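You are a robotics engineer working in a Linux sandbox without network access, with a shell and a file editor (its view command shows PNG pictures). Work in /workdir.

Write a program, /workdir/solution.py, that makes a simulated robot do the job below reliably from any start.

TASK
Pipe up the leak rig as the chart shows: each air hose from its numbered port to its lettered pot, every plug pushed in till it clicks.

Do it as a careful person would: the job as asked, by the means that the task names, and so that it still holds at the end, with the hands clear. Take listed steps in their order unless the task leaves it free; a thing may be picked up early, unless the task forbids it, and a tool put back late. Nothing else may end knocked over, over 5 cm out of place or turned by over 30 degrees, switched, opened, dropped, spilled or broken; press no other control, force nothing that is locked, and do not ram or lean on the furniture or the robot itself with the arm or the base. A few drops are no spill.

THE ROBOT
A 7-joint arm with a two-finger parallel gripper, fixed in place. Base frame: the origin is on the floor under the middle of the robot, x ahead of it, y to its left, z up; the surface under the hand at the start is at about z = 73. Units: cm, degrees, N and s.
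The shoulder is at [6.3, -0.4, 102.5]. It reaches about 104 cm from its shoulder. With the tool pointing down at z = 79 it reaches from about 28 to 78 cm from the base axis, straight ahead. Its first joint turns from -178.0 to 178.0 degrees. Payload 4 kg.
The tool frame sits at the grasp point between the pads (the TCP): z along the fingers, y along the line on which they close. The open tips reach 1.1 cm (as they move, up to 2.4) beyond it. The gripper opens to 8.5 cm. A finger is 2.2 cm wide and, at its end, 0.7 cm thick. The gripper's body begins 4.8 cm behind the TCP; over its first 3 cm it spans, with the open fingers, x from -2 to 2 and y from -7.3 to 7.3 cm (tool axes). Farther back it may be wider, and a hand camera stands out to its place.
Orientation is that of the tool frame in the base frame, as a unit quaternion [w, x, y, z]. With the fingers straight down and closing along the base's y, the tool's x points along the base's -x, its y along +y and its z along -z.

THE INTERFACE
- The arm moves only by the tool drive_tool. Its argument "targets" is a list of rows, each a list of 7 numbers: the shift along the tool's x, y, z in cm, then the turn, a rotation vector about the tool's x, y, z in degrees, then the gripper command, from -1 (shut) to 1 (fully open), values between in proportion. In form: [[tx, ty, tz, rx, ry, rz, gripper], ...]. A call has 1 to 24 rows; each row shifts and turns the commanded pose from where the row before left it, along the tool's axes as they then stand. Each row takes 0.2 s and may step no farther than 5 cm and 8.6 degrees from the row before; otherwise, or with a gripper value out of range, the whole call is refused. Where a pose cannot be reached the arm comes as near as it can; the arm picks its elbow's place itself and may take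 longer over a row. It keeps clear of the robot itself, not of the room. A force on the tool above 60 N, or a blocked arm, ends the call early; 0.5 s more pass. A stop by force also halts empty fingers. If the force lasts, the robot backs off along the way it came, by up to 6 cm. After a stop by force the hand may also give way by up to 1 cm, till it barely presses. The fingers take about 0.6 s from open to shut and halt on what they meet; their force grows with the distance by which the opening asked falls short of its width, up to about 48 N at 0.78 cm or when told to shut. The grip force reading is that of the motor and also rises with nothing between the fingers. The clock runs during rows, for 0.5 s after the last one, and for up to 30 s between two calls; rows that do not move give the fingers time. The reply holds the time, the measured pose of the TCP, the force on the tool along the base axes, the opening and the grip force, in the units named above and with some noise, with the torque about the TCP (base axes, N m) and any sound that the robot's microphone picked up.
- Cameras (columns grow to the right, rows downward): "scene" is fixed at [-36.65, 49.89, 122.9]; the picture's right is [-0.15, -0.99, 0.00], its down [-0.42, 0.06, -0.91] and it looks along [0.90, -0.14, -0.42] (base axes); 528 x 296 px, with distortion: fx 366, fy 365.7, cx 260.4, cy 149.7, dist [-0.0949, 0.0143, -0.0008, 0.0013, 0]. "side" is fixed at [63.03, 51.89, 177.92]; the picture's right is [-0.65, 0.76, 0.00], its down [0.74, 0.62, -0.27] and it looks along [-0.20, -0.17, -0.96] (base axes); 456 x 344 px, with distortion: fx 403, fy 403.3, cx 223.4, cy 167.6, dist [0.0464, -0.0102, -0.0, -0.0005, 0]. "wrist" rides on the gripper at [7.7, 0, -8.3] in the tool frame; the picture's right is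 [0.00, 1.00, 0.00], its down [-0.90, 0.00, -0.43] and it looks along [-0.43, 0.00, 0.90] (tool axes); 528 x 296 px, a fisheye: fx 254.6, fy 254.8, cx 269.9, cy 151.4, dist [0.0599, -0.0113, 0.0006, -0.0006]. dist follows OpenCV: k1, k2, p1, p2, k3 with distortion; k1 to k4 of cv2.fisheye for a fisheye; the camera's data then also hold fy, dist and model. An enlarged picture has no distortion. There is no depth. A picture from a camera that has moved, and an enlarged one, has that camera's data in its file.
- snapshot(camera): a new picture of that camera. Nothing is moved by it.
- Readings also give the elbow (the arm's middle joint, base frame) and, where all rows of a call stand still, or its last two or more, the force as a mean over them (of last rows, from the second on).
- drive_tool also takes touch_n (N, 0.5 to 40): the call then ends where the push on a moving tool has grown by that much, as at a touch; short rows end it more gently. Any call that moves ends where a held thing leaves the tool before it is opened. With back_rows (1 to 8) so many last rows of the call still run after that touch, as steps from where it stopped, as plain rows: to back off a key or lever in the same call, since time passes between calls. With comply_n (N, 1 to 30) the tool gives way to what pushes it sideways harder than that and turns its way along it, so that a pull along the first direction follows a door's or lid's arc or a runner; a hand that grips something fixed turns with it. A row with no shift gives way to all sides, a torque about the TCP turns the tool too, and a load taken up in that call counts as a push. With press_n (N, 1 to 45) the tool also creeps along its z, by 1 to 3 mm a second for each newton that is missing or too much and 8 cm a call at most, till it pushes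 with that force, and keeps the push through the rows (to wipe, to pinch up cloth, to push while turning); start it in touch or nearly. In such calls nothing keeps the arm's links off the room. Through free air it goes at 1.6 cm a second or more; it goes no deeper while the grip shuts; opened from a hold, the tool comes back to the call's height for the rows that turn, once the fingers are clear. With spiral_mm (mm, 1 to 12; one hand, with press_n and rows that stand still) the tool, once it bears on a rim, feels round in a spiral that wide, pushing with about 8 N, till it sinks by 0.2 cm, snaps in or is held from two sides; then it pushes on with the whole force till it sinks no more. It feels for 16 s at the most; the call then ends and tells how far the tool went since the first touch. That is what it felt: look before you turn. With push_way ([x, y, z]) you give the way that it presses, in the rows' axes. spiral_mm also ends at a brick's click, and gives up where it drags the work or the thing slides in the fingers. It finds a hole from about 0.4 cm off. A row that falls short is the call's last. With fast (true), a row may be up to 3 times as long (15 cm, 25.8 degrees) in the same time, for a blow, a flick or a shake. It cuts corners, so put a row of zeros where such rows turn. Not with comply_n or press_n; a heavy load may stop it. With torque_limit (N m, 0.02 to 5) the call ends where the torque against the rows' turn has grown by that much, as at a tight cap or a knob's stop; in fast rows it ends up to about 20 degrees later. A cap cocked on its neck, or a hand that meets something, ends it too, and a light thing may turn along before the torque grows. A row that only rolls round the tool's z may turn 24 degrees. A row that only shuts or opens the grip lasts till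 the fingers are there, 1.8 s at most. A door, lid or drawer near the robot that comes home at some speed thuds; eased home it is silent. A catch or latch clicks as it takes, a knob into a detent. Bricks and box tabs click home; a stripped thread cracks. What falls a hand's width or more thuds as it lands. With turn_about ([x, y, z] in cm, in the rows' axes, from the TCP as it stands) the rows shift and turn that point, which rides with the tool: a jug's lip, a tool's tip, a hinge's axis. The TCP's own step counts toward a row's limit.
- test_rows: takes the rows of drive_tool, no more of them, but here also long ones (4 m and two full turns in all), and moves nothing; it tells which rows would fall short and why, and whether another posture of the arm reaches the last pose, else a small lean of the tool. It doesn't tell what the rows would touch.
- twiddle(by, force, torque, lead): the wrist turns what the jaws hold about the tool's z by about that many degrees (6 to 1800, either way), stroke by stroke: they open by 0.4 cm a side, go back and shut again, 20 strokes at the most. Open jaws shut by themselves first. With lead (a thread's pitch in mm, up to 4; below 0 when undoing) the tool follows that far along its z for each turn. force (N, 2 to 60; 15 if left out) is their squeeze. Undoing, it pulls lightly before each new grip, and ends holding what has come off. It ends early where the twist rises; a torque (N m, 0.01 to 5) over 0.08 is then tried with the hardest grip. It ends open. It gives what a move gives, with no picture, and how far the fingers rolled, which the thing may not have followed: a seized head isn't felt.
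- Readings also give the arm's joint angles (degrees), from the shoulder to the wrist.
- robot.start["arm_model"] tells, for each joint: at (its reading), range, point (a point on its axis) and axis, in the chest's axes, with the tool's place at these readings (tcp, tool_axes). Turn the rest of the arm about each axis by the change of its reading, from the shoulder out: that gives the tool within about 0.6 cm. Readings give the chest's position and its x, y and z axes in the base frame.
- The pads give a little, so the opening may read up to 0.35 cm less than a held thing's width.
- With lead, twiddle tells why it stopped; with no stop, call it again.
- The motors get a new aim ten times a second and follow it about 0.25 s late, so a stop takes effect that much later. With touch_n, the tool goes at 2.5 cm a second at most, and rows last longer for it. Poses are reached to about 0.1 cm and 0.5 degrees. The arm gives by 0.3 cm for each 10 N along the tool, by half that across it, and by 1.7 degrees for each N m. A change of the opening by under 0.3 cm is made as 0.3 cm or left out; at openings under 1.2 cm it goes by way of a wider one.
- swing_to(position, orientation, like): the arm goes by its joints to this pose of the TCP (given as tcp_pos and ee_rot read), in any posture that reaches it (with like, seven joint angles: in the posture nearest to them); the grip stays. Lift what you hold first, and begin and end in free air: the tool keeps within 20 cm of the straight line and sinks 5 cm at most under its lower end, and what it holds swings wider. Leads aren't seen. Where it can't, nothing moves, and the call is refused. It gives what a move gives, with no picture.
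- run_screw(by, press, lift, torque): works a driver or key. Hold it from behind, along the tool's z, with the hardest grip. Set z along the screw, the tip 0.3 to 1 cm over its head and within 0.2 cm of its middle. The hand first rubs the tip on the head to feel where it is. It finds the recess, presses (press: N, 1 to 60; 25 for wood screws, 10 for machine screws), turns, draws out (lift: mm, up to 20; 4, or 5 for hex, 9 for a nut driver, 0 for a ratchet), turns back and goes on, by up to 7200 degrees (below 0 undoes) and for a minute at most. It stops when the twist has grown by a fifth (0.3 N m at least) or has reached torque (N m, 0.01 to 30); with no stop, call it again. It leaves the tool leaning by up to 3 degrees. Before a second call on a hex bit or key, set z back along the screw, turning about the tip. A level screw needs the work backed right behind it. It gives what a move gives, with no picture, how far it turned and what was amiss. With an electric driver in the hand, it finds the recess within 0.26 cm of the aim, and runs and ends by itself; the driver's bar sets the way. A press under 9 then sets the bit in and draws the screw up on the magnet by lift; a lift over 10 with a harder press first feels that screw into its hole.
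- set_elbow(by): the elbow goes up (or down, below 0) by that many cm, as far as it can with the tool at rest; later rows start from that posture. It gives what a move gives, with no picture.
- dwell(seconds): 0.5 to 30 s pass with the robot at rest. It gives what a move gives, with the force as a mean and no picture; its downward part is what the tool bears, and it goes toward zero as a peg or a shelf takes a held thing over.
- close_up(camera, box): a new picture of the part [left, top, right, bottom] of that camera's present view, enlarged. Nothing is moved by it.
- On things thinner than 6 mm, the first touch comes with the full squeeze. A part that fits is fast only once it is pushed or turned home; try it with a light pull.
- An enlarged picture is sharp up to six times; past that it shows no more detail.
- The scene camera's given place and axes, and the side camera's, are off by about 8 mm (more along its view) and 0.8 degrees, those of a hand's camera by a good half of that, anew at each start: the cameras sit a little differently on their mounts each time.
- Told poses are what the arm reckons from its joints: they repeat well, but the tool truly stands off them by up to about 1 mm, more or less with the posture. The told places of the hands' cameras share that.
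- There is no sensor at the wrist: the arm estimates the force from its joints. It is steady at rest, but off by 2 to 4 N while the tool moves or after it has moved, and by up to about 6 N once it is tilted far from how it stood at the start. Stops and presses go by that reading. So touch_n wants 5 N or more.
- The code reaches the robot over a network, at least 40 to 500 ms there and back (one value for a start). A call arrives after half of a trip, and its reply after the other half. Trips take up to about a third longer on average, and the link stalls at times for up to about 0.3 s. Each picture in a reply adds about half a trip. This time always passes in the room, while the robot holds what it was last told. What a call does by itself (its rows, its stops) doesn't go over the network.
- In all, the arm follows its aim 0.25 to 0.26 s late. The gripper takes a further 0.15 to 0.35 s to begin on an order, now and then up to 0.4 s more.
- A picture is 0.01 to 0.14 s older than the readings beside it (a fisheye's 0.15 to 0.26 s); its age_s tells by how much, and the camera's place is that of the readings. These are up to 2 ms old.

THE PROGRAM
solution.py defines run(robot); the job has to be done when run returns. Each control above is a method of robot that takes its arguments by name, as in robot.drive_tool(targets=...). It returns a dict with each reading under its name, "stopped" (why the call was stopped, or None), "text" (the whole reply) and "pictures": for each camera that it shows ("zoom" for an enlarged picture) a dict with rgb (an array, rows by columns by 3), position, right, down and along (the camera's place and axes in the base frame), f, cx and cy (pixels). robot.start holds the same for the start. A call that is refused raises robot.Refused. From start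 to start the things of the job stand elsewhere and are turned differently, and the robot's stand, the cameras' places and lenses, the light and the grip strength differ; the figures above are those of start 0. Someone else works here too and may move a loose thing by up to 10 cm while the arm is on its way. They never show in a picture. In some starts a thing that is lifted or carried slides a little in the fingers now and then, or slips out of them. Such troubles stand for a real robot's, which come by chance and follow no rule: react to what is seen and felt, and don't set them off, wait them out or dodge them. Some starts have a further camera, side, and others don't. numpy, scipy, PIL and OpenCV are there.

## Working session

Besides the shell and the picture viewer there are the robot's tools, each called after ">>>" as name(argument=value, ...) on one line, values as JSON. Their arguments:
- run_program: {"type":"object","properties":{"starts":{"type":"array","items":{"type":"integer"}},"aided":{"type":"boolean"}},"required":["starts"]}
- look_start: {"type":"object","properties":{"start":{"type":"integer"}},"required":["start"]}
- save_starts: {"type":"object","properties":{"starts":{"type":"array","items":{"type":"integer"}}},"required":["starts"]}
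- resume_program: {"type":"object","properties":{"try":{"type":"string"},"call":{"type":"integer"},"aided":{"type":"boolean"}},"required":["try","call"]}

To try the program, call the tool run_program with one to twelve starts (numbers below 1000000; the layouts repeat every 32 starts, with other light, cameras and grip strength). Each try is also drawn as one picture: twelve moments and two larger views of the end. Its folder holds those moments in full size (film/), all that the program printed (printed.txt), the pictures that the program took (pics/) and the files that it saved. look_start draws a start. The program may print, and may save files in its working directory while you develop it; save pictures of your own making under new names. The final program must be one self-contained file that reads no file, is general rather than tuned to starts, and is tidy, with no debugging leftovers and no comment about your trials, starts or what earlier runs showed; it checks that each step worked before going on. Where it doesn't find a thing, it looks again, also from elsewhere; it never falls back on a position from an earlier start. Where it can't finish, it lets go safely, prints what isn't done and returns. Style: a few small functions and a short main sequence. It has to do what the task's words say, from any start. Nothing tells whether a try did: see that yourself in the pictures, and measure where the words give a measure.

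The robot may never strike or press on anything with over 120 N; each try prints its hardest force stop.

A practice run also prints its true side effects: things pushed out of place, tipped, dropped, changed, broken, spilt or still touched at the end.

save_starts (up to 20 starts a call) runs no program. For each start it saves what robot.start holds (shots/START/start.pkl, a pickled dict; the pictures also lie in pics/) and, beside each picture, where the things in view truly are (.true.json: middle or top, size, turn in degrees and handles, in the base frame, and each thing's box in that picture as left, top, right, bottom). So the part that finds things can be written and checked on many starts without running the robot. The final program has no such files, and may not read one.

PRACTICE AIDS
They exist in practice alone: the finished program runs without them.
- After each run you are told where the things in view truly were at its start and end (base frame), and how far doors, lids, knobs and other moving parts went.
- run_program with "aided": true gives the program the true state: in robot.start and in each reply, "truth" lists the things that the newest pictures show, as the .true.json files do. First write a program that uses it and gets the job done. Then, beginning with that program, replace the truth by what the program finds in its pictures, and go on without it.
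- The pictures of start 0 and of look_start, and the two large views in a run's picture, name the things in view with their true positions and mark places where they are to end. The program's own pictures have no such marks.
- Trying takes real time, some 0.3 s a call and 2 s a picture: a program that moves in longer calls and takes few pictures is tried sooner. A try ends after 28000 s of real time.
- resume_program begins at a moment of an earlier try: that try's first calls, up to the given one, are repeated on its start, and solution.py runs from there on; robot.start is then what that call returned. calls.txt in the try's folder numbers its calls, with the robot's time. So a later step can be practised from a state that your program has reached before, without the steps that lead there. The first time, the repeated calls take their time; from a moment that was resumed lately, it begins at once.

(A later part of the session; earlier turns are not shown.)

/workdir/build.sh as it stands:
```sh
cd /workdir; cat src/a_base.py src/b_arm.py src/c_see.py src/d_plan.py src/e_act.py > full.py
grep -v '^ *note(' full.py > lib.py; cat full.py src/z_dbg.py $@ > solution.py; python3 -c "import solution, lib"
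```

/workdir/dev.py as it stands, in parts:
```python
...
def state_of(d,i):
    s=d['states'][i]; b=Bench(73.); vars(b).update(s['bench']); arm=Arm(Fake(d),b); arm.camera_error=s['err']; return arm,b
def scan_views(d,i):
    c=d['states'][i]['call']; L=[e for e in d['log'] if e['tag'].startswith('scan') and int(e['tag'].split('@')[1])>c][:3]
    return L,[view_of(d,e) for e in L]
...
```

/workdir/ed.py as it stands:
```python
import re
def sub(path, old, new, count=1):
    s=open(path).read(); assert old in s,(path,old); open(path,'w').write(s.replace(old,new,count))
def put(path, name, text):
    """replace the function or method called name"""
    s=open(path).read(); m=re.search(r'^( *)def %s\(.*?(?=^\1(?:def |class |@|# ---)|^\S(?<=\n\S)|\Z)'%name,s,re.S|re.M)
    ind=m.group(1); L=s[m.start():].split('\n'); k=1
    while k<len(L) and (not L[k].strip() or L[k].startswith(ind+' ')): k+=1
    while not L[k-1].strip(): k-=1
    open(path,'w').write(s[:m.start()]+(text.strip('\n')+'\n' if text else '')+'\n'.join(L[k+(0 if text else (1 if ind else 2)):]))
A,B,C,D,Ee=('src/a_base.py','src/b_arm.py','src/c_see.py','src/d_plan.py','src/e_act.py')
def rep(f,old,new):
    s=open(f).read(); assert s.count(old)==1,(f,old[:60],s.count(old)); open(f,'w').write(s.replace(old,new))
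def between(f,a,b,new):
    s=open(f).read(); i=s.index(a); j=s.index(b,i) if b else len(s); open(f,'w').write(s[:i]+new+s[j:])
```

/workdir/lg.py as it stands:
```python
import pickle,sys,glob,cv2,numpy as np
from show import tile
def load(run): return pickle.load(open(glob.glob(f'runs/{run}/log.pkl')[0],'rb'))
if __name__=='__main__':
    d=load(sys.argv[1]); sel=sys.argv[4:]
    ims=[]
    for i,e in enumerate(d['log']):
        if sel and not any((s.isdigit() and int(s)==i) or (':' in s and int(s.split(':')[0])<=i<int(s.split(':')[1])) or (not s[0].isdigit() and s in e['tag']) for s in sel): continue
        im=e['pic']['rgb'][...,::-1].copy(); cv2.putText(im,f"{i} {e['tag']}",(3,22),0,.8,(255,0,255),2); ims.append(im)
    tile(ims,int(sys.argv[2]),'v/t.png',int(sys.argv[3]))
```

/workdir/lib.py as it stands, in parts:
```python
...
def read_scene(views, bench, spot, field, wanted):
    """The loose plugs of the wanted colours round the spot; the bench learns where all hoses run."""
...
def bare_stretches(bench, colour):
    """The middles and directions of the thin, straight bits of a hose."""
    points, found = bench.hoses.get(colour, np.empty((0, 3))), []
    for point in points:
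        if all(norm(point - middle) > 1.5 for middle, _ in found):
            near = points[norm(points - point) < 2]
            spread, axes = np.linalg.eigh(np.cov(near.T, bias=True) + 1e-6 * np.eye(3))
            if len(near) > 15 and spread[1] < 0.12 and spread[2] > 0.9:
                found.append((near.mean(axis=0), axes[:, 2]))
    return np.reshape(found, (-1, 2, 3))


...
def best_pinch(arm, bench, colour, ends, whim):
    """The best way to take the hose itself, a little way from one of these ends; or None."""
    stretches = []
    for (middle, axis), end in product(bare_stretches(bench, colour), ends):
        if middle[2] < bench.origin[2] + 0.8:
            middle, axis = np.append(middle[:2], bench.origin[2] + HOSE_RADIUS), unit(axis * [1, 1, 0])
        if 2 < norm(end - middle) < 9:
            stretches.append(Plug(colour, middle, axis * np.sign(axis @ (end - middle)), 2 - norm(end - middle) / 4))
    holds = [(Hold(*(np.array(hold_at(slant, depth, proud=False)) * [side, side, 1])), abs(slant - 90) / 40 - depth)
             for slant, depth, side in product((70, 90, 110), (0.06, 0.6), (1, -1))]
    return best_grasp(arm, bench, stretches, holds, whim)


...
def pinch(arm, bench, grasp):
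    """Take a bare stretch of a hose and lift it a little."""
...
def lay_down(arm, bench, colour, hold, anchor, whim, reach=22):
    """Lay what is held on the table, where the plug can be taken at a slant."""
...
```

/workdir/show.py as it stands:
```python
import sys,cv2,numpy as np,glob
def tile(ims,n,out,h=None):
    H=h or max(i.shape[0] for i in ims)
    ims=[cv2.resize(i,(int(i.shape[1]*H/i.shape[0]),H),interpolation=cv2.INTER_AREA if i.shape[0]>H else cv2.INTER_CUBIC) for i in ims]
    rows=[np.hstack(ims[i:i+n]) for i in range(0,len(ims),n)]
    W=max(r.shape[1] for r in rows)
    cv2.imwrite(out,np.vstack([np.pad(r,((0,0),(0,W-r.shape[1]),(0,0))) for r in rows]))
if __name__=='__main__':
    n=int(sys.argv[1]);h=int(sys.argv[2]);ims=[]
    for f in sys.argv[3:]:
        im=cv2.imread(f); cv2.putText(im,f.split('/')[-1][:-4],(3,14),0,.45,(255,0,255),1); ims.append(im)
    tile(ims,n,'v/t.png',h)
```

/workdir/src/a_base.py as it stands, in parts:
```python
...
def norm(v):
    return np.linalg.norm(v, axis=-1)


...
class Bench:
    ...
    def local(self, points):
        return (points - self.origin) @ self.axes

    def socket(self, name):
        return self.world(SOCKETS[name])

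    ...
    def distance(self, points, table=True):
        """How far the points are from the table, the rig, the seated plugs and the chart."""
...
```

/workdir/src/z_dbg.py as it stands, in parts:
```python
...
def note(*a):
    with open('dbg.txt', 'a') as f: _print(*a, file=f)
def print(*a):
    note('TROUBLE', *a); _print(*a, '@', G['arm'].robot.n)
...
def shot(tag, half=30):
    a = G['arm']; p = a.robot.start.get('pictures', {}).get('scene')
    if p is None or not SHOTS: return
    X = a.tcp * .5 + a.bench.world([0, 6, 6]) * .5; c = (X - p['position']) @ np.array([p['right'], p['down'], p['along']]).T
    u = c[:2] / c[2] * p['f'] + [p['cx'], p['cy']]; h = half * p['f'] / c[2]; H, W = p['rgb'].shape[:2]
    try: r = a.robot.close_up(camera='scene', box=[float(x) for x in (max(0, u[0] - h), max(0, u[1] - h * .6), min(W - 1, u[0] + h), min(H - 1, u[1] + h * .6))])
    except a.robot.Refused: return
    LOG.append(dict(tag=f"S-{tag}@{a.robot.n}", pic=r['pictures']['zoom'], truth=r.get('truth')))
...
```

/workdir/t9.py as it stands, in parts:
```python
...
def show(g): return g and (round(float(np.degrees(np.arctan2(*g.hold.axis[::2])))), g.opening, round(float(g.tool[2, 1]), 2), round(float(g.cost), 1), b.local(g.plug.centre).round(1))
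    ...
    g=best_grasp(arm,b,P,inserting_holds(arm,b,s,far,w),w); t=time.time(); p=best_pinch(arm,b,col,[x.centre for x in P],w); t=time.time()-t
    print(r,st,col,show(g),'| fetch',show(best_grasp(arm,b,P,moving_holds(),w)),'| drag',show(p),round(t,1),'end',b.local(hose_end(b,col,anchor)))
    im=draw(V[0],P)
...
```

```bash
cd /workdir && cat src/e_act.py
```

```text
# ---------------------------------------------------------------- handling

def look_at_plug(arm, plug):
    """A plug near the fingers as the camera shows it now; only a plain sight may change its tilt."""
    view = arm.picture_at(plug.centre, 4.0)

    def fit(shift, angle, nod):
        start = plug._replace(centre=plug.centre + shift * plug.axis, axis=turn(angle * arm.tool[:, 1]) @ plug.axis)
        return fit_plug([view], start, 1.0, (0.3, 0.12, 0.06), nod)
    seen = fit(0, 0, 0.7)
    if seen.quality < 0.95:
        seen = fit(0, 0, 3.0)
    if seen.quality < 0.7:
        other = max((fit(*start, 1.0) for start in ((1.2, 0), (-1.2, 0), (0, 25), (0, -25))), key=lambda p: p.quality)
        seen = other if other.quality > seen.quality + 0.25 else seen
    note("  look", (seen.centre - plug.centre) @ arm.tool, (seen.axis - plug.axis) @ arm.tool, seen.quality.round(2), true_offset(seen))
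    return seen


def close_in(arm, bench, grasp, plug, by_way_of):
    """Bring the open fingers round the plug, from that far out."""
    tool = tool_holding(grasp.hold, plug.axis, -grasp.tool[:, 2])
    tcp = plug.centre - tool @ grasp.hold.centre
    tcp = tcp + UP * np.clip(0.02 - hand_room(bench, tcp, tool, grasp.opening)[0], 0, 0.3)
    if by_way_of:
        arm.line(tcp + by_way_of * grasp.out, tool, grasp.opening, still=2, touch_n=12)
    arm.line(tcp, tool, touch_n=9)
    note("  short", (arm.tcp - tcp) @ tool, arm.force)
    if norm(arm.tcp - tcp) > 0.6:
        raise Trouble("the fingers met something before they were round the plug")


def come_near(arm, bench, grasp):
    """Bring the half-open hand to 4 cm from the grasp."""
    bench.tried.append(grasp.plug.centre)
    tcp = grasp.plug.centre - grasp.tool @ grasp.hold.centre
    places = tcp + 4 * grasp.out + np.outer([7, 0], unit(grasp.out + UP))
    far, near = arm.chain.refine(np.tile(grasp.q, (2, 1)), places, grasp.tool, pull=0.02, steps=12)[0]
    arm.grip(3.6)
    arm.travel(far)
    arm.swing(near)


def shut_on(arm, radius):
    arm.grip(0)
    if abs(arm.width - 2 * radius) > 0.28:
        raise Trouble(f"the fingers closed to {arm.width} cm instead of {2 * radius}")
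    arm.gripped = arm.width


def lift(arm, bench, colour):
    bench.hoses.pop(colour, None)
    arm.line(arm.chain.within_reach(arm.tcp + 4 * way_up(arm.tool), arm.tool), arm.tool)
    arm.trail = [arm.q]


def pick(arm, bench, grasp):
    """Take the plug, following it by eye as the hand comes near, and lift it a little."""
    come_near(arm, bench, grasp)
    plug = look_at_plug(arm, grasp.plug)
    if plug.quality < 0.25 or norm(plug.centre - grasp.plug.centre) > 1.2:
        raise Trouble("the plug is no longer where it was seen")
    close_in(arm, bench, grasp, plug, 2.5)
    for _ in range(2):
        seen = look_at_plug(arm, plug)
        if seen.quality < 0.4 or norm((seen.centre - plug.centre) @ arm.tool * [1, 0.4, 1]) < 0.3:
            break
        plug = seen
        close_in(arm, bench, grasp, plug, 0)
    shut_on(arm, BARREL_RADIUS)
    hold = hold_of(arm, plug)
    lift(arm, bench, plug.colour)
    return look_at_hold(arm, plug.colour, hold)


def pinch(arm, bench, grasp):
    """Take a bare stretch of a hose and lift it a little."""
    come_near(arm, bench, grasp)
    close_in(arm, bench, grasp, grasp.plug, 2.5)
    shut_on(arm, HOSE_RADIUS)
    lift(arm, bench, grasp.plug.colour)
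    return grasp.hold


def hold_of(arm, plug):
    """A gripped plug's pose in the tool frame; the pads keep it midway between them."""
    return Hold((plug.centre - arm.tcp) @ arm.tool * [1, 0, 1], unit(plug.axis @ arm.tool * [1, 0, 1]))


def look_at_hold(arm, colour, hold):
    """The plug's pose in the fingers now; the less plainly it shows, the more the last one counts."""
    seen = look_at_plug(arm, Plug(colour, arm.tcp + arm.tool @ hold.centre, arm.tool @ hold.axis, 0))
    if not arm.holding():
        raise Trouble("the plug slipped out of the fingers")
    centre, axis = hold + ramp(seen.quality, 0.1, 0.7) * (np.array(hold_of(arm, seen)) - hold)
    return Hold(centre, unit(axis))


def hang_and_trail(arm, bench, hold, landing, target, goal):
    """Lift a loose hose clear, land its far plug, and draw it out from there to the target."""
    start = arm.tcp + arm.tool @ hold.centre
    crossing = bench.seated and bench.local(start)[0] * bench.local(landing)[0] < 0
    level = bench.origin[2] + (41 if crossing else 29)
    inward = 5 * unit((bench.origin - start) * [1, 1, 0])
    places = [start + 9 * UP, [*(start + inward)[:2], level], [*(start + landing)[:2] / 2, level],
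              [*landing[:2], level], landing + 22 * UP, (landing + target) / 2 + 13 * UP, target]
    arm.carry(hold, np.array(places), (0, 0.25, 0.65, 1, 1, 1, 1), goal)


def arch_over(arm, hold, anchor, target, goal):
    """Take the plug of a hose that is fast at the anchor over to the target, within the hose's reach."""
    start = arm.tcp + arm.tool @ hold.centre
    places = [anchor + (end - anchor) * [share, share, 0] + rise * UP
              for end, share, rise in ((start, 0.8, 7), (start, 0.45, 16), (target, 0.45, 18), (target, 0.9, 11))]
    arm.carry(hold, np.array([*places, target]), (0.1, 0.45, 0.85, 1, 1), goal)


def let_go(arm, opening=3.0):
    """Take the load off, open the fingers, and draw the hand back and up."""
    arm.trail = []
    arm.line(arm.tcp, arm.tool)
    arm.grip(max(opening, arm.opening))
    for back, up in ((3, 1.5), (2, 8)):
        if not arm.line(arm.chain.within_reach(arm.tcp - back * arm.tool[:, 2] + up * UP, arm.tool), touch_n=12):
            arm.line(arm.chain.within_reach(arm.tcp - 6 * arm.tool[:, 2], arm.tool), touch_n=12)


def put_back(arm):
    """After a step that failed: take a plug that is still held back the way it came, set it down and let go."""
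    if arm.trail and arm.holding():
        arm.line(arm.tcp + 2 * UP, arm.tool, touch_n=20)
        with suppress(Trouble):
            for posture in reversed(arm.trail):
                arm.swing(posture)
        arm.line(arm.tcp - UP * max(0, arm.room(arm.q[None])[0]), touch_n=8)
    let_go(arm)


def lay_down(arm, bench, colour, hold, anchor, whim, reach=22):
    """Lay what is held on the table, where the plug can be taken at a slant."""
    if anchor:
        spot, axis = trailing_spot(arm, bench, colour, anchor, whim, reach)
        axes = heading(bearing(axis) + np.arange(-60, 61, 15))
        spots, costs = np.tile(spot, (len(axes), 1)), 4 * (1 - axes @ axis) - axes @ whim
    else:
        spots, axes, costs = staging_spots(arm, bench, colour, hold, whim)
    tool = tool_holding(hold, axes, UP)
    tcp = spots - tool @ hold.centre
    room = hand_room(bench, tcp + 1.5 * UP, tool, 2.6)[0]
    best = arm.best_posture(tcp + 4 * UP, tool, np.where(room > 0, 3 * costs, np.inf), margin=None)
    if best is None:
        raise Trouble("there is no place to lay the plug down")
    i, goal, _ = best
    note("  lay at", bench.local(spots[i]), axes[i] @ bench.axes, costs[i], goal)
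    if anchor:
        arch_over(arm, hold, bench.socket(anchor), spots[i] + 4 * UP, goal)
    else:
        hang_and_trail(arm, bench, hold, spots[i] - 17 * axes[i], spots[i] + 4 * UP, goal)
    arm.line(tcp[i] + UP * max(0, 1.6 - room[i]), tool[i], touch_n=8)
    bench.last_seen[colour] = spots[i]
    let_go(arm, 2.6)


def push(arm, hold, mouth, lean, at_rest, limit):
    """Push straight down, giving way sideways, up to a click or that force; return how deep the nose is."""
    tool = tool_holding(hold, -UP, lean)
    for _ in range(25):
        force, depth = arm.force - at_rest, (mouth - arm.tcp - arm.tool @ tip_of(hold))[2]
        note("   ", depth.round(2), force.round(1), arm.heard, arm.width)
        if "snap" in arm.heard or force[2] > limit or depth > 1.8:
            break
        step = 0.04 * force * [1, 1, 0] - UP * (0.2 if force[2] < 12 else 0.3)
        if not arm.line(arm.aim[0] + step, arm.aim[1] @ turn(turn_between(arm.tool, tool)), still=2):
            break
    return depth


def feel_for_hole(arm, bench, hold, mouth, lean):
    """Try the nose on the socket, allowing for the plug to have turned; return its hold and the force at rest."""
    tries = product((0, 0.22, -0.22), (0, 6, -6, 12, -12))
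    for aside, angle in sorted(tries, key=lambda offsets: np.hypot(40 * offsets[0], offsets[1])):
        guess = pivoted(hold, angle)
        tool = tool_holding(guess, -UP, lean)
        touching = mouth - tool @ tip_of(guess) + aside * tool[:, 1]
        if hand_room(bench, touching - 0.5 * UP, tool, 1.5)[0] < 0 or not arm.holding():
            continue
        arm.line(touching + 0.6 * UP, tool, touch_n=15)
        arm.line(arm.aim[0] - 0.45 * UP, still=3)
        at_rest = arm.force
        touch, depth = (push(arm, guess, mouth, lean, at_rest, limit) for limit in (2.5, 12))
        if touch > 0.72 and "snap" not in arm.heard:
            raise Trouble("the plug has shifted in the fingers")
        if depth > min(touch + 0.09, 0.55):
            return guess, at_rest
        arm.line(arm.tcp + 0.6 * UP, tool)
    raise Trouble("the plug did not find the hole")


def rock(arm, bench, hold, mouth, lean, at_rest):
    """If the nose jams in the hole, tilt the hand about it till it goes on; return the hold that this shows."""
    for angle in (0, 5, -5, 10, -10, 0):
        guess = pivoted(hold, angle, about=TIP)
        tool = tool_holding(guess, -UP, lean)
        if hand_room(bench, mouth - tool @ tip_of(guess) - 0.5 * UP, tool, 1.5)[0] > 0:
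            note("   rock", angle)
            arm.line(arm.aim[0] + (arm.aim[1] - tool) @ tip_of(guess), tool, still=2)
            if push(arm, guess, mouth, lean, at_rest, 18) > 0.58:
                break
    return guess


def push_on_shoulder(arm, hold, mouth, lean):
    """Push a plug that stands in its socket home from behind, with the fingertips either side of its tail."""
    axis = max(hold.axis, hold_at(50).axis, key=lambda axis: axis[2])
    behind = Hold(np.array([0.9, 0, 2.2]) - BACK * axis, axis)
    tool = tool_holding(behind, -UP, lean)
    arm.trail = []
    arm.line(arm.tcp, arm.tool)
    arm.grip(2.6)
    arm.line(mouth + (FRONT + 1.1) * UP - tool @ behind.centre, tool, touch_n=12)
    arm.grip(1.0)
    arm.line(arm.aim[0] - 0.2 * UP, still=3)
    if push(arm, behind, mouth, lean, arm.force, 52) < 1 and "snap" not in arm.heard:
        arm.line(arm.aim[0], still=15, press_n=45, push_way=(-UP @ arm.aim[1]).tolist())
        note("  pressed", arm.force, arm.reply["text"][:200])


def seat(arm, bench, colour, hold, socket, lean):
    """Feel the plug's nose into the socket and push it in till it clicks."""
    hold, mouth, arm.heard = look_at_hold(arm, colour, hold), bench.socket(socket), ""
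    if lead(hold) < 0.7:
        raise Trouble("the plug has slid too far back in the fingers")
    hold, at_rest = feel_for_hole(arm, bench, hold, mouth, lean)
    hold = rock(arm, bench, hold, mouth, lean, at_rest)
    depth = push(arm, hold, mouth, lean, at_rest, 43)
    if "snap" not in arm.heard and depth > 0.65:
        push_on_shoulder(arm, hold, mouth, lean)
    if "snap" not in arm.heard:
        bench.last_seen[colour] = bench.last_seen[colour] if arm.trail else mouth
        raise Trouble("the plug did not click")
    bench.seated[socket], bench.tried = colour, []
    let_go(arm)


def shift_hose(arm, bench, colour, plugs, anchor, whim, rival):
    """Lay the hose out better, by a plug or by the hose itself, unless the rival grasp will do; tell whether it was."""
    to_beat = rival.cost if rival else np.inf
    fetch = best_grasp(arm, bench, plugs, moving_holds(), whim) if to_beat > 11 else None
    to_beat = min(to_beat, fetch.cost + 9 if fetch else np.inf)
    ends = [plug.centre for plug in plugs] or [bench.last_seen[colour]]
    drag = best_pinch(arm, bench, colour, ends, whim) if to_beat > 15 else None
    note("  fetch", show(fetch), "drag", show(drag))
    if drag and drag.cost + 13 < to_beat:
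        lay_down(arm, bench, colour, pinch(arm, bench, drag), anchor, whim, reach=16)
    elif fetch and fetch.cost + 9 <= to_beat:
        lay_down(arm, bench, colour, pick(arm, bench, fetch), anchor, whim)
    elif rival:
        return False
    else:
        raise Trouble(f"the {colour} plug can't be reached")
    return True


def plug_in(arm, bench, colour, socket, anchor, whim):
    """One go at putting a loose plug of this hose into the socket; it may only bring the plug within reach."""
    plugs = find_plugs(arm, bench, colour, anchor)
    far_end = bench.socket(anchor) if anchor else trailing_spot(arm, bench, colour, socket, whim)[0]
    grasp = best_grasp(arm, bench, plugs, inserting_holds(arm, bench, socket, far_end, whim), whim)
    note(colour, socket, [(bench.local(p.centre), p.axis @ bench.axes, p.quality.round(2)) for p in plugs], show(grasp))
    if shift_hose(arm, bench, colour, plugs, anchor, whim, grasp):
        return None
    hold = pick(arm, bench, grasp)
    insertion = best_insertion(arm, bench, hold, socket, far_end, whim)
    if not insertion:
        return lay_down(arm, bench, colour, hold, anchor, whim)
    note("  lean", insertion.lean @ bench.axes, "far end", bench.local(far_end), insertion.q.round(), insertion.cost.round(1))
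    target = bench.socket(socket) + UP * (FRONT + 4)
    if anchor:
        arch_over(arm, hold, far_end, target, insertion.q)
    else:
        hang_and_trail(arm, bench, hold, far_end, target, insertion.q)
        bench.last_seen[colour] = far_end
    return seat(arm, bench, colour, hold, socket, insertion.lean)


def connect(arm, bench, colour, sockets, goes):
    """Plug in both ends of a hose; the more goes fail, the more a changing whim sways the choices."""
    for socket, other in (sockets, sockets[::-1]):
        for go in goes:
            if socket in bench.seated:
                break
            whim = heading(137.0 * go) * np.clip(go - 1, 0, 3)
            try:
                plug_in(arm, bench, colour, socket, other if other in bench.seated else None, whim)
            except (Trouble, arm.robot.Refused) as trouble:
                print(f"{colour} hose, socket {socket}: {trouble}")
                put_back(arm)
            if colour not in bench.last_seen:
                return
    inspect_rig(arm, bench)


def look_round(arm, bench):
    """Find the rig, the chart and the hoses, and return the chart's routes."""
    for _ in range(3):
        try:
            find_rig(arm, bench)
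            find_chart(arm, bench)
            measure_rig(arm, bench)
            routes = read_chart(arm, bench)
            survey(arm, bench)
            return routes
        except Trouble as trouble:
            print(f"looking round: {trouble}")
    raise Trouble("the rig and its chart could not be made out")


def run(robot):
    bench = Bench(table=73.0)
    arm = Arm(robot, bench)
    try:
        hoses = hose_order(look_round(arm, bench))
        for goes, (colour, sockets) in product((range(8), range(8, 12), range(12, 15)), hoses):
            if not all(socket in bench.seated for socket in sockets):
                connect(arm, bench, colour, sockets, goes)
    except (Trouble, robot.Refused) as trouble:
        print(f"stopped: {trouble}")
        put_back(arm)
    missing = [socket for socket in SOCKETS if socket not in bench.seated]
    print(f"not done: no plug is home in {', '.join(missing)}" if missing else "all ten plugs are home")
```

```bash
cd /workdir && cat > t10.py <<'E'
from dev import *
for r,st in (('026_start5',4),('026_start9',9),('026_start9',21),('026_start1',15),('026_start14',0),('026_start10',3)):
    d=load(r); arm,b=state_of(d,st); b.tried=[]; col,s,anchor=d['states'][st]['args'][:3]; L,V=scan_views(d,st)
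    last=b.last_seen[col]; spot=(2*last+b.socket(anchor))/3 if anchor else last
    P=read_scene(V,b,spot,18,[col]); pts=b.hoses[col]
    rows=[]
    for p in pts[::max(1,len(pts)//14)]:
        near=pts[norm(pts-p)<2]; sp,ax=np.linalg.eigh(np.cov(near.T,bias=True)+1e-6*np.eye(3)); rows.append([*b.local(p),len(near),*sp])
    print(r,st,col,anchor,len(pts),len(bare_stretches(b,col))); print(np.array(rows))
E
python3 t10.py
```

```text
026_start5 4 black 5 663 0
[[ 19.81 -12.19   0.7    4.     0.     0.01   0.27]
 [ 12.97  -0.34   5.1   20.     0.08   0.24   0.81]
 [ 12.37   7.01   1.5   21.     0.03   0.19   0.34]
 [ 12.36   9.27   1.1   67.     0.25   0.6    0.9 ]
 [ 12.92  10.4    4.3   72.     0.14   0.52   1.02]
 [ 14.34  10.13   5.9   36.     0.1    0.34   0.73]
 [ 14.33  10.69   4.7   58.     0.15   0.36   0.99]
 [ 16.88   9.29   7.5   33.     0.14   0.39   0.99]
 [ 18.02   9.29   1.9   53.     0.04   0.33   1.34]
 [ 20.56   9.02   1.9   51.     0.02   0.27   0.93]
 [ 22.54   9.31   1.5   77.     0.14   0.38   1.33]
 [ 23.96   9.04   0.7  141.     0.25   0.42   0.67]
 [ 23.67   9.88   1.1  111.     0.16   0.41   0.79]
 [ 26.22   8.48   0.7   95.     0.18   0.34   0.41]
 [ 24.51  11.87   1.5   10.     0.09   0.28   0.42]]
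026_start9 9 black 5 775 4
[[ 13.81  -4.03   1.9   18.     0.05   0.19   0.29]
 [ 14.38  -1.76   1.9   42.     0.13   0.54   0.85]
 [ 12.96   0.22   5.5   28.     0.14   0.35   0.85]
 [ 14.38   0.5    3.5   37.     0.15   0.53   0.77]
 [ 11.27   9.27   1.9   62.     0.21   0.43   0.67]
 [ 33.89 -12.23   9.5   64.     0.11   0.24   0.84]
 [ 33.61 -11.38  11.1   54.     0.1    0.17   0.74]
 [ 14.38   8.99   3.9   51.     0.25   0.48   0.87]
 [ 17.21   7.85   1.1   37.     0.1    0.29   0.64]
 [ 17.77   8.42   0.3   34.     0.02   0.2    0.73]
 [ 22.3    6.72   1.5  139.     0.16   0.51   0.69]
 [ 23.71   6.44   3.1   87.     0.13   0.41   0.61]
 [ 24.28   6.44   4.3   31.     0.07   0.25   0.3 ]
 [ 24.     7.29   1.1  182.     0.32   0.58   0.6 ]
 [ 24.84   8.7    0.7   61.     0.18   0.28   0.33]]
026_start9 21 blue E 531 4
[[ 14.     2.13   3.1    2.     0.     0.     0.68]
 [ 16.27  10.62   1.5   84.     0.21   0.34   0.81]
 [ 17.68  10.9    1.9  157.     0.29   0.48   0.67]
 [ 17.96  11.18   1.1  144.     0.28   0.37   0.57]
 [ 16.55  12.6    1.5  133.     0.21   0.5    0.7 ]
 [ 17.68  12.03   0.7  142.     0.21   0.42   0.57]
 [ 18.53  11.75   0.7  109.     0.16   0.35   0.45]
 [ 16.27  14.01   2.3   75.     0.19   0.48   1.28]
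 [ 15.7   15.14   2.7   60.     0.28   0.53   0.84]
 [ 14.29  17.12   3.1   41.     0.02   0.16   1.19]
 [ 16.55  15.99   1.5   40.     0.11   0.42   1.06]
 [ 16.55  16.56   1.5   29.     0.07   0.37   1.21]
 [ 13.16  20.52   4.3   36.     0.02   0.23   0.75]
 [ 15.14  20.23  10.7   47.     0.03   0.24   1.13]
 [ 16.83  21.93   1.5   20.     0.01   0.04   1.49]]
026_start1 15 green A 185 1
[[-17.44   9.77   1.5   89.     0.14   0.22   0.57]
 [-17.43  10.34   0.3   80.     0.15   0.22   0.38]
 [-16.87  10.33   0.7  109.     0.15   0.32   0.5 ]
 [-17.15  10.62   2.7   88.     0.12   0.39   0.47]
 [-16.58  10.61   1.5  130.     0.13   0.42   0.66]
 [-16.86  10.9    3.9   33.     0.05   0.2    0.36]
 [-16.3   10.89   1.1  123.     0.14   0.42   0.55]
 [-16.86  11.46   0.3   95.     0.15   0.28   0.43]
 [-16.01  11.17   1.5  127.     0.13   0.42   0.62]
 [-16.57  11.74   2.7   82.     0.11   0.3    0.64]
 [-16.57  12.31   0.3   67.     0.14   0.2    0.35]
 [-12.89  12.56   9.1    9.     0.02   0.04   0.6 ]
 [-12.6   13.41  11.9   25.     0.04   0.23   0.58]
 [-13.16  14.55  11.9   23.     0.03   0.23   0.5 ]
 [-11.47  13.97   6.7   11.     0.01   0.12   0.22]]
026_start14 0 yellow None 909 14
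[[-29.24  -4.6    0.3   14.     0.03   0.11   0.2 ]
 [-26.99   0.5    0.7   39.     0.06   0.18   0.53]
 [-27.31   9.84   1.1   12.     0.03   0.07   0.13]
 [-23.37  14.38   0.7   16.     0.03   0.11   0.15]
 [ 25.57  16.6    0.3   11.     0.02   0.04   0.2 ]
 [ 21.25  -1.67   0.7  117.     0.26   0.29   0.57]
 [ 22.67  -1.38   0.3  165.     0.25   0.34   0.75]
 [ 21.81   0.03   1.1  271.     0.3    0.71   0.81]
 [ 24.08  -1.09   1.1  138.     0.22   0.3    0.71]
 [ 23.23   0.32   0.7  265.     0.28   0.65   0.91]
 [ 24.93  -0.24   1.5   99.     0.21   0.26   0.93]
 [ 26.62   0.33   0.7   44.     0.03   0.12   1.21]
 [ 27.17   3.73   0.3   40.     0.04   0.09   1.23]
 [ 22.9   11.91   1.1   15.     0.03   0.07   0.17]
 [ 32.53   6.86   0.3   45.     0.03   0.13   1.07]]
026_start10 3 black 5 693 0
[[ 17.53 -17.61  11.1   21.     0.02   0.16   0.32]
 [ 19.22 -17.04  13.1   85.     0.11   0.53   0.82]
 [ 19.5  -16.19  15.1   71.     0.1    0.36   0.8 ]
 [ 15.21  -9.71   4.7   51.     0.03   0.33   0.79]
 [ 16.34  -9.14   4.7   63.     0.03   0.51   1.11]
 [ 17.18  -8.85   5.5   42.     0.02   0.18   1.14]
 [ 16.6   -7.16   1.9   35.     0.01   0.22   0.93]
 [ 14.88  -3.21   2.3   39.     0.06   0.34   0.7 ]
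 [ 14.58  -1.8    3.9   51.     0.02   0.64   0.81]
 [ 14.29   0.18   3.9   40.     0.01   0.39   1.03]
 [ 20.24  -2.32   1.1   44.     0.02   0.24   1.16]
 [ 22.77   0.24   0.7  122.     0.22   0.37   0.66]
 [ 23.62   0.53   2.3  111.     0.15   0.44   0.5 ]
 [ 24.18   1.1    1.5  137.     0.2    0.4    0.62]
 [ 25.51  11.58   0.3   12.     0.02   0.07   0.94]]
```

```bash
cd /workdir && python3 - <<'E'
from ed import *
rep(C,"""            near = points[norm(points - point) < 2]
""","""            near = points[norm(points - point) < 2.2]
""")
rep(C,"if len(near) > 15 and spread[1] < 0.12 and spread[2] > 0.9:","if len(near) > 15 and spread[0] < 0.1 and spread[1] < 0.33 and spread[2] > 1.1:")
E
sh build.sh; sed -i "s/'end',b.local(hose_end(b,col,anchor)))/'end',(lambda e: e if e is None else b.local(e))(hose_end(b,col,anchor)))/; /^for f in sorted/,/^print()/d" t9.py; python3 t9.py
```

```text
026_start5 4 black (58, 3.4, 0.0, 10.0, array([25. ,  9.2,  0.9])) | fetch (-60, 3.4, 0.24, 6.2, array([25. ,  9.2,  0.9])) | drag (-90, 3.4, -0.0, 1.9, array([19.3,  9.5,  1.2])) 2.2 end [20.56  9.48  1.16]
026_start9 9 black (58, 3.4, -0.12, 12.2, array([23.4,  7.3,  0.8])) | fetch (-60, 2.6, 0.24, 7.8, array([23.4,  7.3,  0.8])) | drag (-90, 3.4, -0.0, 0.4, array([18.4,  8. ,  1.3])) 2.8 end [20.79  7.69  1.1 ]
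026_start9 21 blue None | fetch (-75, 3.4, -0.12, 5.7, array([17.6, 11.9,  1.1])) | drag (-110, 2.0, -0.38, 4.0, array([14.9, 16.6,  2.9])) 3.3 end [16.74 22.27  1.63]
026_start1 15 green (66, 2.0, -0.56, 13.7, array([-16.6,  10.9,   1.1])) | fetch (-135, 3.4, 0.22, 4.8, array([-16.6,  10.9,   1.1])) | drag None 0.0 end None
026_start14 0 yellow (58, 3.4, 0.0, 13.9, array([22.7, -0.8,  0.7])) | fetch (120, 3.4, 0.13, 9.4, array([22.7, -0.8,  0.7])) | drag (-90, 2.6, -0.01, 1.7, array([26.4,  3.4,  0.2])) 2.2 end [36.74  5.49  0.56]
026_start10 3 black (58, 3.4, -0.01, 3.3, array([23.5,  1.1,  0.8])) | fetch (90, 3.4, -0.01, 1.4, array([23.5,  1.1,  0.8])) | drag (90, 3.4, -0.01, -0.4, array([21.5, -0.9,  1. ])) 2.3 end [24.86 11.63  0.6 ]
```

View /workdir/v/t.png

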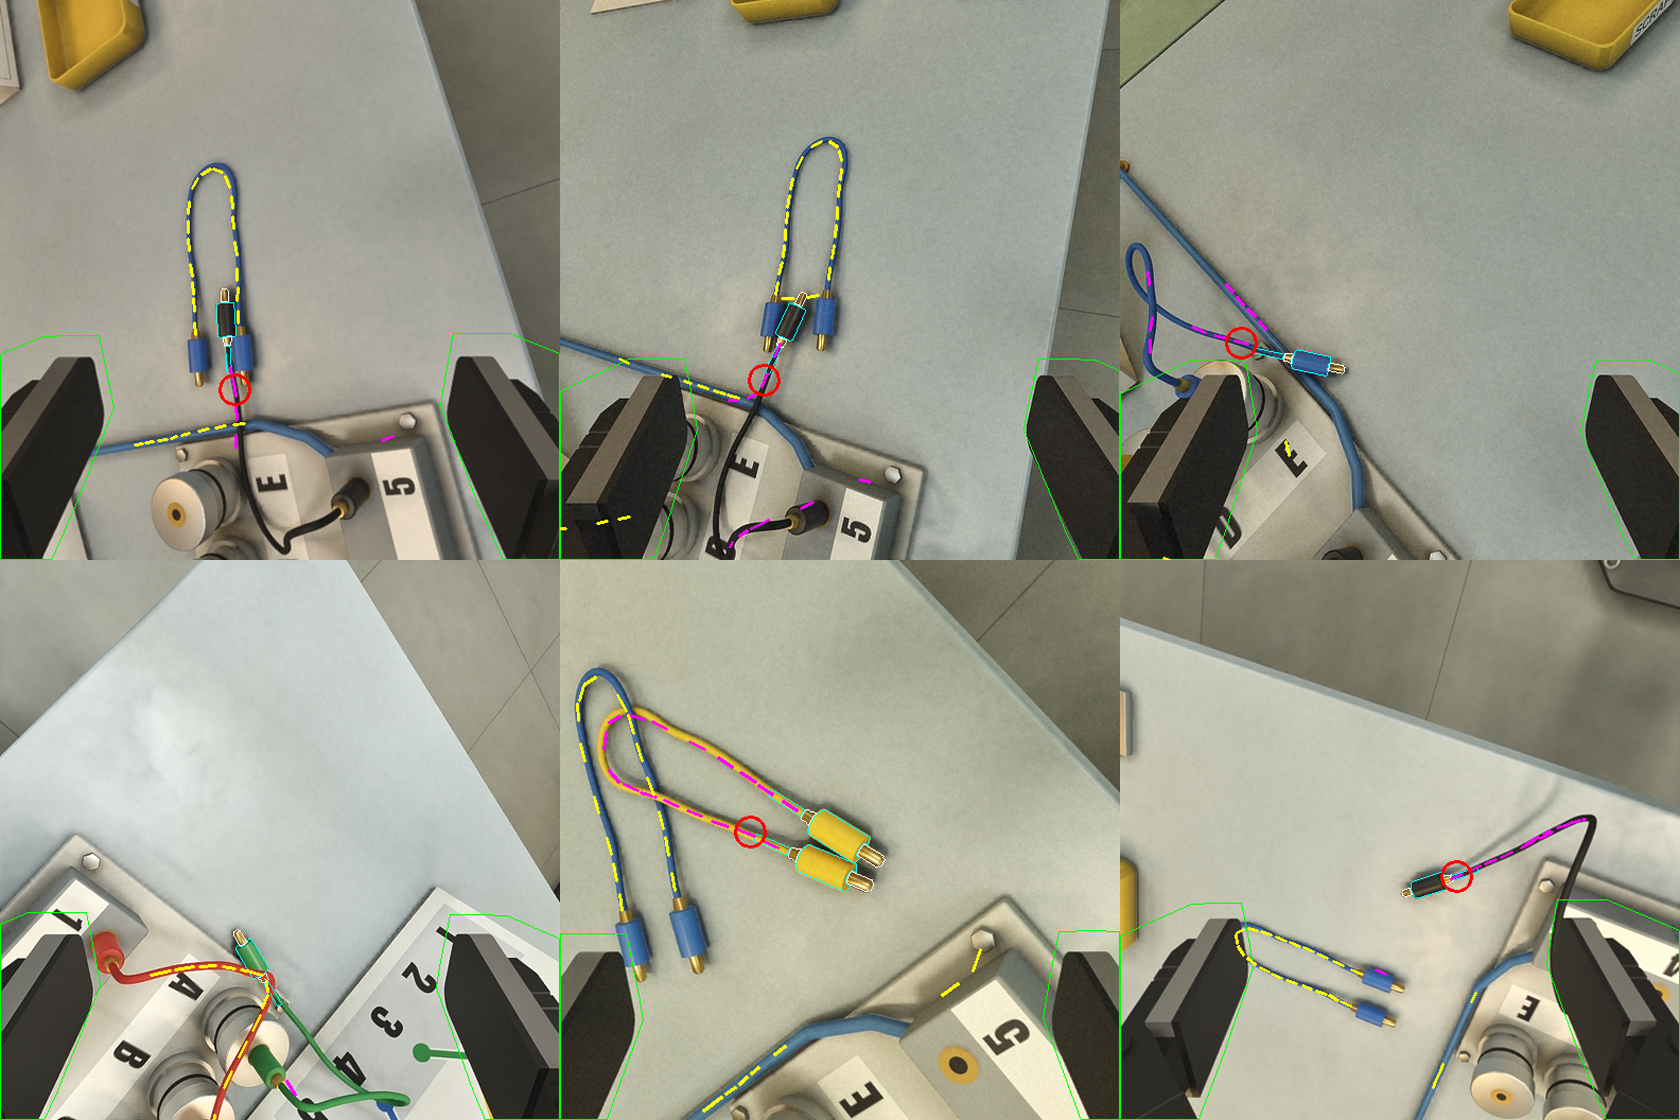

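```bash
cd /workdir && python3 - <<'E'
from ed import *
rep(C,"""    for point in points:
        if all(norm(point - middle) > 1.5 for middle, _ in found):""","""    for point in points[bench.distance(points, table=False) > 1.2]:
        if all(norm(point - middle) > 1.5 for middle, _ in found):""")
rep(D,"if 2 < norm(end - middle) < 9:","if 3.5 < norm(end - middle) < 10:")
E
cat > src/t_force.py <<'E'

_shift, DONE = shift_hose, set()
def shift_hose(arm, bench, colour, plugs, anchor, whim, rival):
    key = (colour, anchor)
    if key not in DONE and (colour, bool(anchor)) in (('yellow', False), ('black', True), ('red', False), ('green', True), ('blue', True)):
        DONE.add(key)
        drag = best_pinch(arm, bench, colour, [p.centre for p in plugs], whim)
        note('  FORCED drag', show(drag))
        if drag:
            hold = pinch(arm, bench, drag); shot('pinched')
            lay_down(arm, bench, colour, hold, anchor, whim, reach=16)
            return True
    return _shift(arm, bench, colour, plugs, anchor, whim, rival)
_push = push
def push(arm, hold, mouth, lean, at_rest, limit):
    n = len(arm.bench.seated)
    if n % 3 == 1: limit = {43: 19, 52: 8}.get(limit, limit)
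    return _push(arm, hold, mouth, lean, at_rest, limit)
E
sh build.sh src/t_force.py && echo ok
```

```text
ok
```

>>> run_program(starts=[2,9,14], aided=true)

```text
start 2: the program ran to its end; ended at 2389 s after 1425 calls; force stops 1, the hardest at 64 N; side effects: none; picture: runs/028_start2/film.png
truly, at the start (base frame, cm): air hose middle [11.7, 47.6, 73.3]; hose plug middle [20.8, 44.3, 73.7], turned -103.0 degrees; hose plug middle [21.3, 48.6, 73.7], turned -100.0 degrees; air hose middle [64.6, 4.7, 73.3]; hose plug middle [57.1, 10.8, 73.7], turned -155.0 degrees; hose plug middle [60.6, 13.5, 73.7], turned 76.0 degrees; air hose middle [24.3, 53.1, 73.3]; hose plug middle [29.3, 44.8, 73.7], turned 145.0 degrees; hose plug middle [32.5, 47.8, 73.7], turned 130.0 degrees; air hose middle [71.1, 8.4, 73.3]; hose plug middle [65.0, 16.0, 73.7], turned 161.0 degrees; hose plug middle [68.9, 17.9, 73.7], turned 38.0 degrees; air hose middle [34.2, 64.4, 73.3]; hose plug middle [38.0, 55.5, 73.7], turned 72.0 degrees; hose plug middle [41.5, 58.1, 73.7], turned 124.0 degrees; hose chart middle [56.3, 65.5, 86.3], turned -48.0 degrees
truly, at the end (base frame, cm): air hose middle [41.7, 36.5, 83.4]; hose plug middle [47.4, 43.1, 80.1], turned 47.0 degrees; hose plug middle [33.9, 38.2, 78.2], turned 13.0 degrees; air hose middle [45.8, 32.0, 80.8]; hose plug middle [55.8, 34.6, 80.1], turned 3.0 degrees; hose plug middle [38.2, 33.9, 78.1], turned 4.0 degrees; air hose middle [41.1, 38.4, 85.4]; hose plug middle [43.1, 47.4, 80.1], turned -30.0 degrees; hose plug middle [42.4, 29.8, 78.1], turned -166.0 degrees; air hose middle [53.7, 24.0, 83.0]; hose plug middle [60.1, 30.4, 80.1], turned -86.0 degrees; hose plug middle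 [46.7, 25.5, 78.1], turned 158.0 degrees; air hose middle [49.8, 30.2, 86.3]; hose plug middle [50.9, 21.2, 78.1], turned 168.0 degrees; hose plug middle [51.7, 38.9, 80.1], turned -68.0 degrees; hose chart middle [56.3, 65.5, 86.3], turned -48.0 degrees
green hose, socket 3: the plug did not click @ 808
green hose, socket 3: the hose caught on something @ 850
green hose, socket 3: the hose caught on something @ 897
green hose, socket 3: a swing was stopped: the held thing left the tool; the commanded pose is now the measured one @ 943
green hose, socket 3: the hose caught on something @ 985
green hose, socket 3: the hose caught on something @ 1031
all ten plugs are home @ 1425
seated D25C1BAE43 goes 24 real 2850

start 9: the program ran to its end; ended at 5518 s after 2645 calls; force stops 3, the hardest at 140 N; side effects: none; picture: runs/028_start9/film.png
truly, at the start (base frame, cm): air hose middle [15.7, 57.3, 73.3]; hose plug middle [24.0, 52.3, 73.7], turned -111.0 degrees; hose plug middle [25.4, 56.4, 73.7], turned -111.0 degrees; air hose middle [66.9, 20.1, 73.3]; hose plug middle [57.1, 20.5, 73.7], turned -118.0 degrees; hose plug middle [58.3, 24.7, 73.7], turned 104.0 degrees; air hose middle [26.6, 75.8, 73.5]; hose plug middle [26.2, 66.2, 73.7], turned -171.0 degrees; hose plug middle [29.4, 66.6, 73.7], turned -172.0 degrees; air hose middle [71.5, 26.5, 73.3]; hose plug middle [62.6, 30.2, 73.7], turned -170.0 degrees; hose plug middle [65.1, 33.8, 73.7], turned 67.0 degrees; air hose middle [27.6, 78.9, 73.5]; hose plug middle [35.3, 73.1, 73.7], turned 62.0 degrees; hose plug middle [36.6, 76.1, 73.7], turned 61.0 degrees
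truly, at the end (base frame, cm): air hose middle [43.8, 51.8, 81.7]; hose plug middle [47.4, 57.3, 80.1], turned 113.0 degrees; hose plug middle [34.0, 52.3, 78.1], turned -152.0 degrees; air hose middle [46.9, 46.0, 82.1]; hose plug middle [55.8, 48.8, 80.1], turned -25.0 degrees; hose plug middle [38.2, 48.1, 78.1], turned -166.0 degrees; air hose middle [42.9, 51.6, 83.3]; hose plug middle [43.2, 61.5, 80.1], turned -163.0 degrees; hose plug middle [42.5, 43.9, 78.1], turned 157.0 degrees; air hose middle [54.0, 41.5, 85.4]; hose plug middle [46.7, 39.6, 78.1], turned 122.0 degrees; hose plug middle [60.1, 44.6, 80.4], turned 4.0 degrees; air hose middle [49.6, 45.1, 81.0]; hose plug middle [50.9, 35.4, 78.1], turned -154.0 degrees; hose plug middle [51.6, 53.0, 80.1], turned -149.0 degrees; hose chart middle [58.3, 78.5, 86.3], turned -54.0 degrees
yellow hose, socket D: the fingers closed to 0.82 cm instead of 0.44 @ 95
yellow hose, socket 2: the plug did not click @ 340
yellow hose, socket 2: the plug did not click @ 429
yellow hose, socket 2: the plug did not click @ 495
red hose, socket 1: the plug did not click @ 925
red hose, socket 1: the plug did not click @ 997
green hose, socket 3: the plug did not click @ 1369
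green hose, socket 3: there is no place to lay the plug down @ 1406
green hose, socket 3: the plug did not click @ 1513
green hose, socket 3: the hose caught on something @ 1553
green hose, socket 3: the plug did not click @ 1627
green hose, socket 3: there is no place to lay the plug down @ 1664
blue hose, socket E: the plug did not click @ 1744
blue hose, socket E: the plug did not click @ 1837
blue hose, socket E: the hose caught on something @ 1872
blue hose, socket E: the hose caught on something @ 1915
blue hose, socket E: the hose caught on something @ 1959
blue hose, socket E: the hose caught on something @ 1995
blue hose, socket E: a swing was stopped: the force on the tool passed its limit at 60 N (the readings are from after the stop); the commanded pose is now the measured one @ 2034
blue hose, socket E: the hose caught on something @ 2070
blue hose, socket 4: the fingers met something before they were round the plug @ 2103
blue hose, socket 4: the hose caught on something @ 2138
blue hose, socket E: the fingers closed to 0.0 cm instead of 0.44 @ 2394
blue hose, socket E: the fingers closed to 0.0 cm instead of 0.44 @ 2429
blue hose, socket E: the fingers closed to 0.0 cm instead of 0.44 @ 2465
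blue hose, socket E: the fingers closed to 0.0 cm instead of 0.44 @ 2499
blue hose, socket E: the fingers closed to 0.0 cm instead of 0.44 @ 2557
blue hose, socket E: the fingers closed to 0.0 cm instead of 0.44 @ 2592
blue hose, socket E: the fingers closed to 0.0 cm instead of 0.44 @ 2628
not done: no plug is home in E @ 2645
seated D25C1BA43 goes 47 real 6271

start 14: the program ran to its end; ended at 5919 s after 3492 calls; force stops 0; side effects: none; picture: runs/028_start14/film.png
truly, at the start (base frame, cm): air hose middle [14.1, 67.8, 73.3]; hose plug middle [20.5, 60.4, 73.7], turned 68.0 degrees; hose plug middle [23.0, 64.0, 73.7], turned 82.0 degrees; air hose middle [67.0, 24.7, 73.5]; hose plug middle [57.8, 27.1, 73.7], turned 65.0 degrees; hose plug middle [58.5, 28.8, 73.7], turned 75.0 degrees; air hose middle [23.8, 67.7, 73.3]; hose plug middle [28.8, 59.2, 73.7], turned 62.0 degrees; hose plug middle [31.7, 62.4, 73.7], turned 146.0 degrees; air hose middle [72.4, 25.5, 73.4]; hose plug middle [67.7, 33.9, 73.7], turned -165.0 degrees; hose plug middle [72.2, 35.4, 73.7], turned -169.0 degrees; air hose middle [26.7, 77.1, 73.3]; hose plug middle [31.6, 68.8, 73.7], turned 79.0 degrees; hose plug middle [34.8, 71.9, 73.7], turned 132.0 degrees
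truly, at the end (base frame, cm): air hose middle [41.4, 51.3, 83.5]; hose plug middle [34.0, 52.3, 78.1], turned 143.0 degrees; hose plug middle [47.4, 57.3, 80.1], turned -15.0 degrees; air hose middle [47.6, 52.2, 83.7]; hose plug middle [38.2, 48.2, 78.6], turned 167.0 degrees; hose plug middle [55.9, 48.8, 80.1], turned 68.0 degrees; air hose middle [42.1, 53.8, 83.3]; hose plug middle [43.1, 61.5, 80.1], turned -150.0 degrees; hose plug middle [42.5, 43.8, 78.1], turned 110.0 degrees; air hose middle [55.8, 39.4, 82.9]; hose plug middle [46.7, 39.6, 78.1], turned 129.0 degrees; hose plug middle [60.1, 44.5, 80.1], turned 22.0 degrees; air hose middle [52.6, 45.1, 83.3]; hose plug middle [50.9, 35.4, 78.1], turned -123.0 degrees; hose plug middle [51.6, 53.0, 80.1], turned -166.0 degrees; hose chart middle [61.2, 78.5, 86.3], turned -61.0 degrees

black hose, socket 5: the hose caught on something @ 733
black hose, socket 5: the hose caught on something @ 784
black hose, socket C: a swing was stopped: the held thing left the tool; the commanded pose is now the measured one @ 832
black hose, socket C: the hose caught on something @ 869
black hose, socket C: the plug did not click @ 988
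black hose, socket C: the plug did not click @ 1181
black hose, socket C: the plug did not click @ 1256
black hose, socket C: the plug did not click @ 1373
red hose, socket 1: the plug did not click @ 1498
red hose, socket 1: the plug did not click @ 1581
red hose, socket 1: the plug did not click @ 1653
red hose, socket B: the fingers met something before they were round the plug @ 1748
red hose, socket B: the fingers met something before they were round the plug @ 1772
red hose, socket B: there is no place to lay the plug down @ 1798
red hose, socket B: the plug slipped out of the fingers @ 1833
green hose, socket 3: the plug did not click @ 2076
green hose, socket 3: there is no place to lay the plug down @ 2116
green hose, socket 3: the fingers closed to 0.03 cm instead of 0.44 @ 2154
green hose, socket 3: the hose caught on something @ 2197
green hose, socket 3: there is no place to lay the plug down @ 2241
green hose, socket 3: there is no place to lay the plug down @ 2279
green hose, socket 3: the fingers closed to 0.08 cm instead of 0.44 @ 2318
green hose, socket 3: there is no place to lay the plug down @ 2355
blue hose, socket E: the plug did not click @ 2444
yellow hose, socket 2: the yellow plug can't be reached @ 2657
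yellow hose, socket 2: the yellow plug can't be reached @ 2673
yellow hose, socket 2: the yellow plug can't be reached @ 2689
yellow hose, socket 2: the yellow plug can't be reached @ 2705
black hose, socket 5: the hose caught on something @ 2749
black hose, socket 5: the hose caught on something @ 2786
black hose, socket 5: the hose caught on something @ 2823
black hose, socket 5: the plug is no longer where it was seen @ 2850
black hose, socket C: the hose caught on something @ 2883
green hose, socket 3: the hose caught on something @ 3006
green hose, socket 3: a swing was stopped: the arm was blocked; the commanded pose is now the measured one @ 3053
yellow hose, socket 2: the yellow plug can't be reached @ 3179
yellow hose, socket 2: the plug did not click @ 3238
yellow hose, socket 2: the plug did not click @ 3318
not done: no plug is home in 2 @ 3490
seated D1BAE4C53 goes 69 real 7479
```

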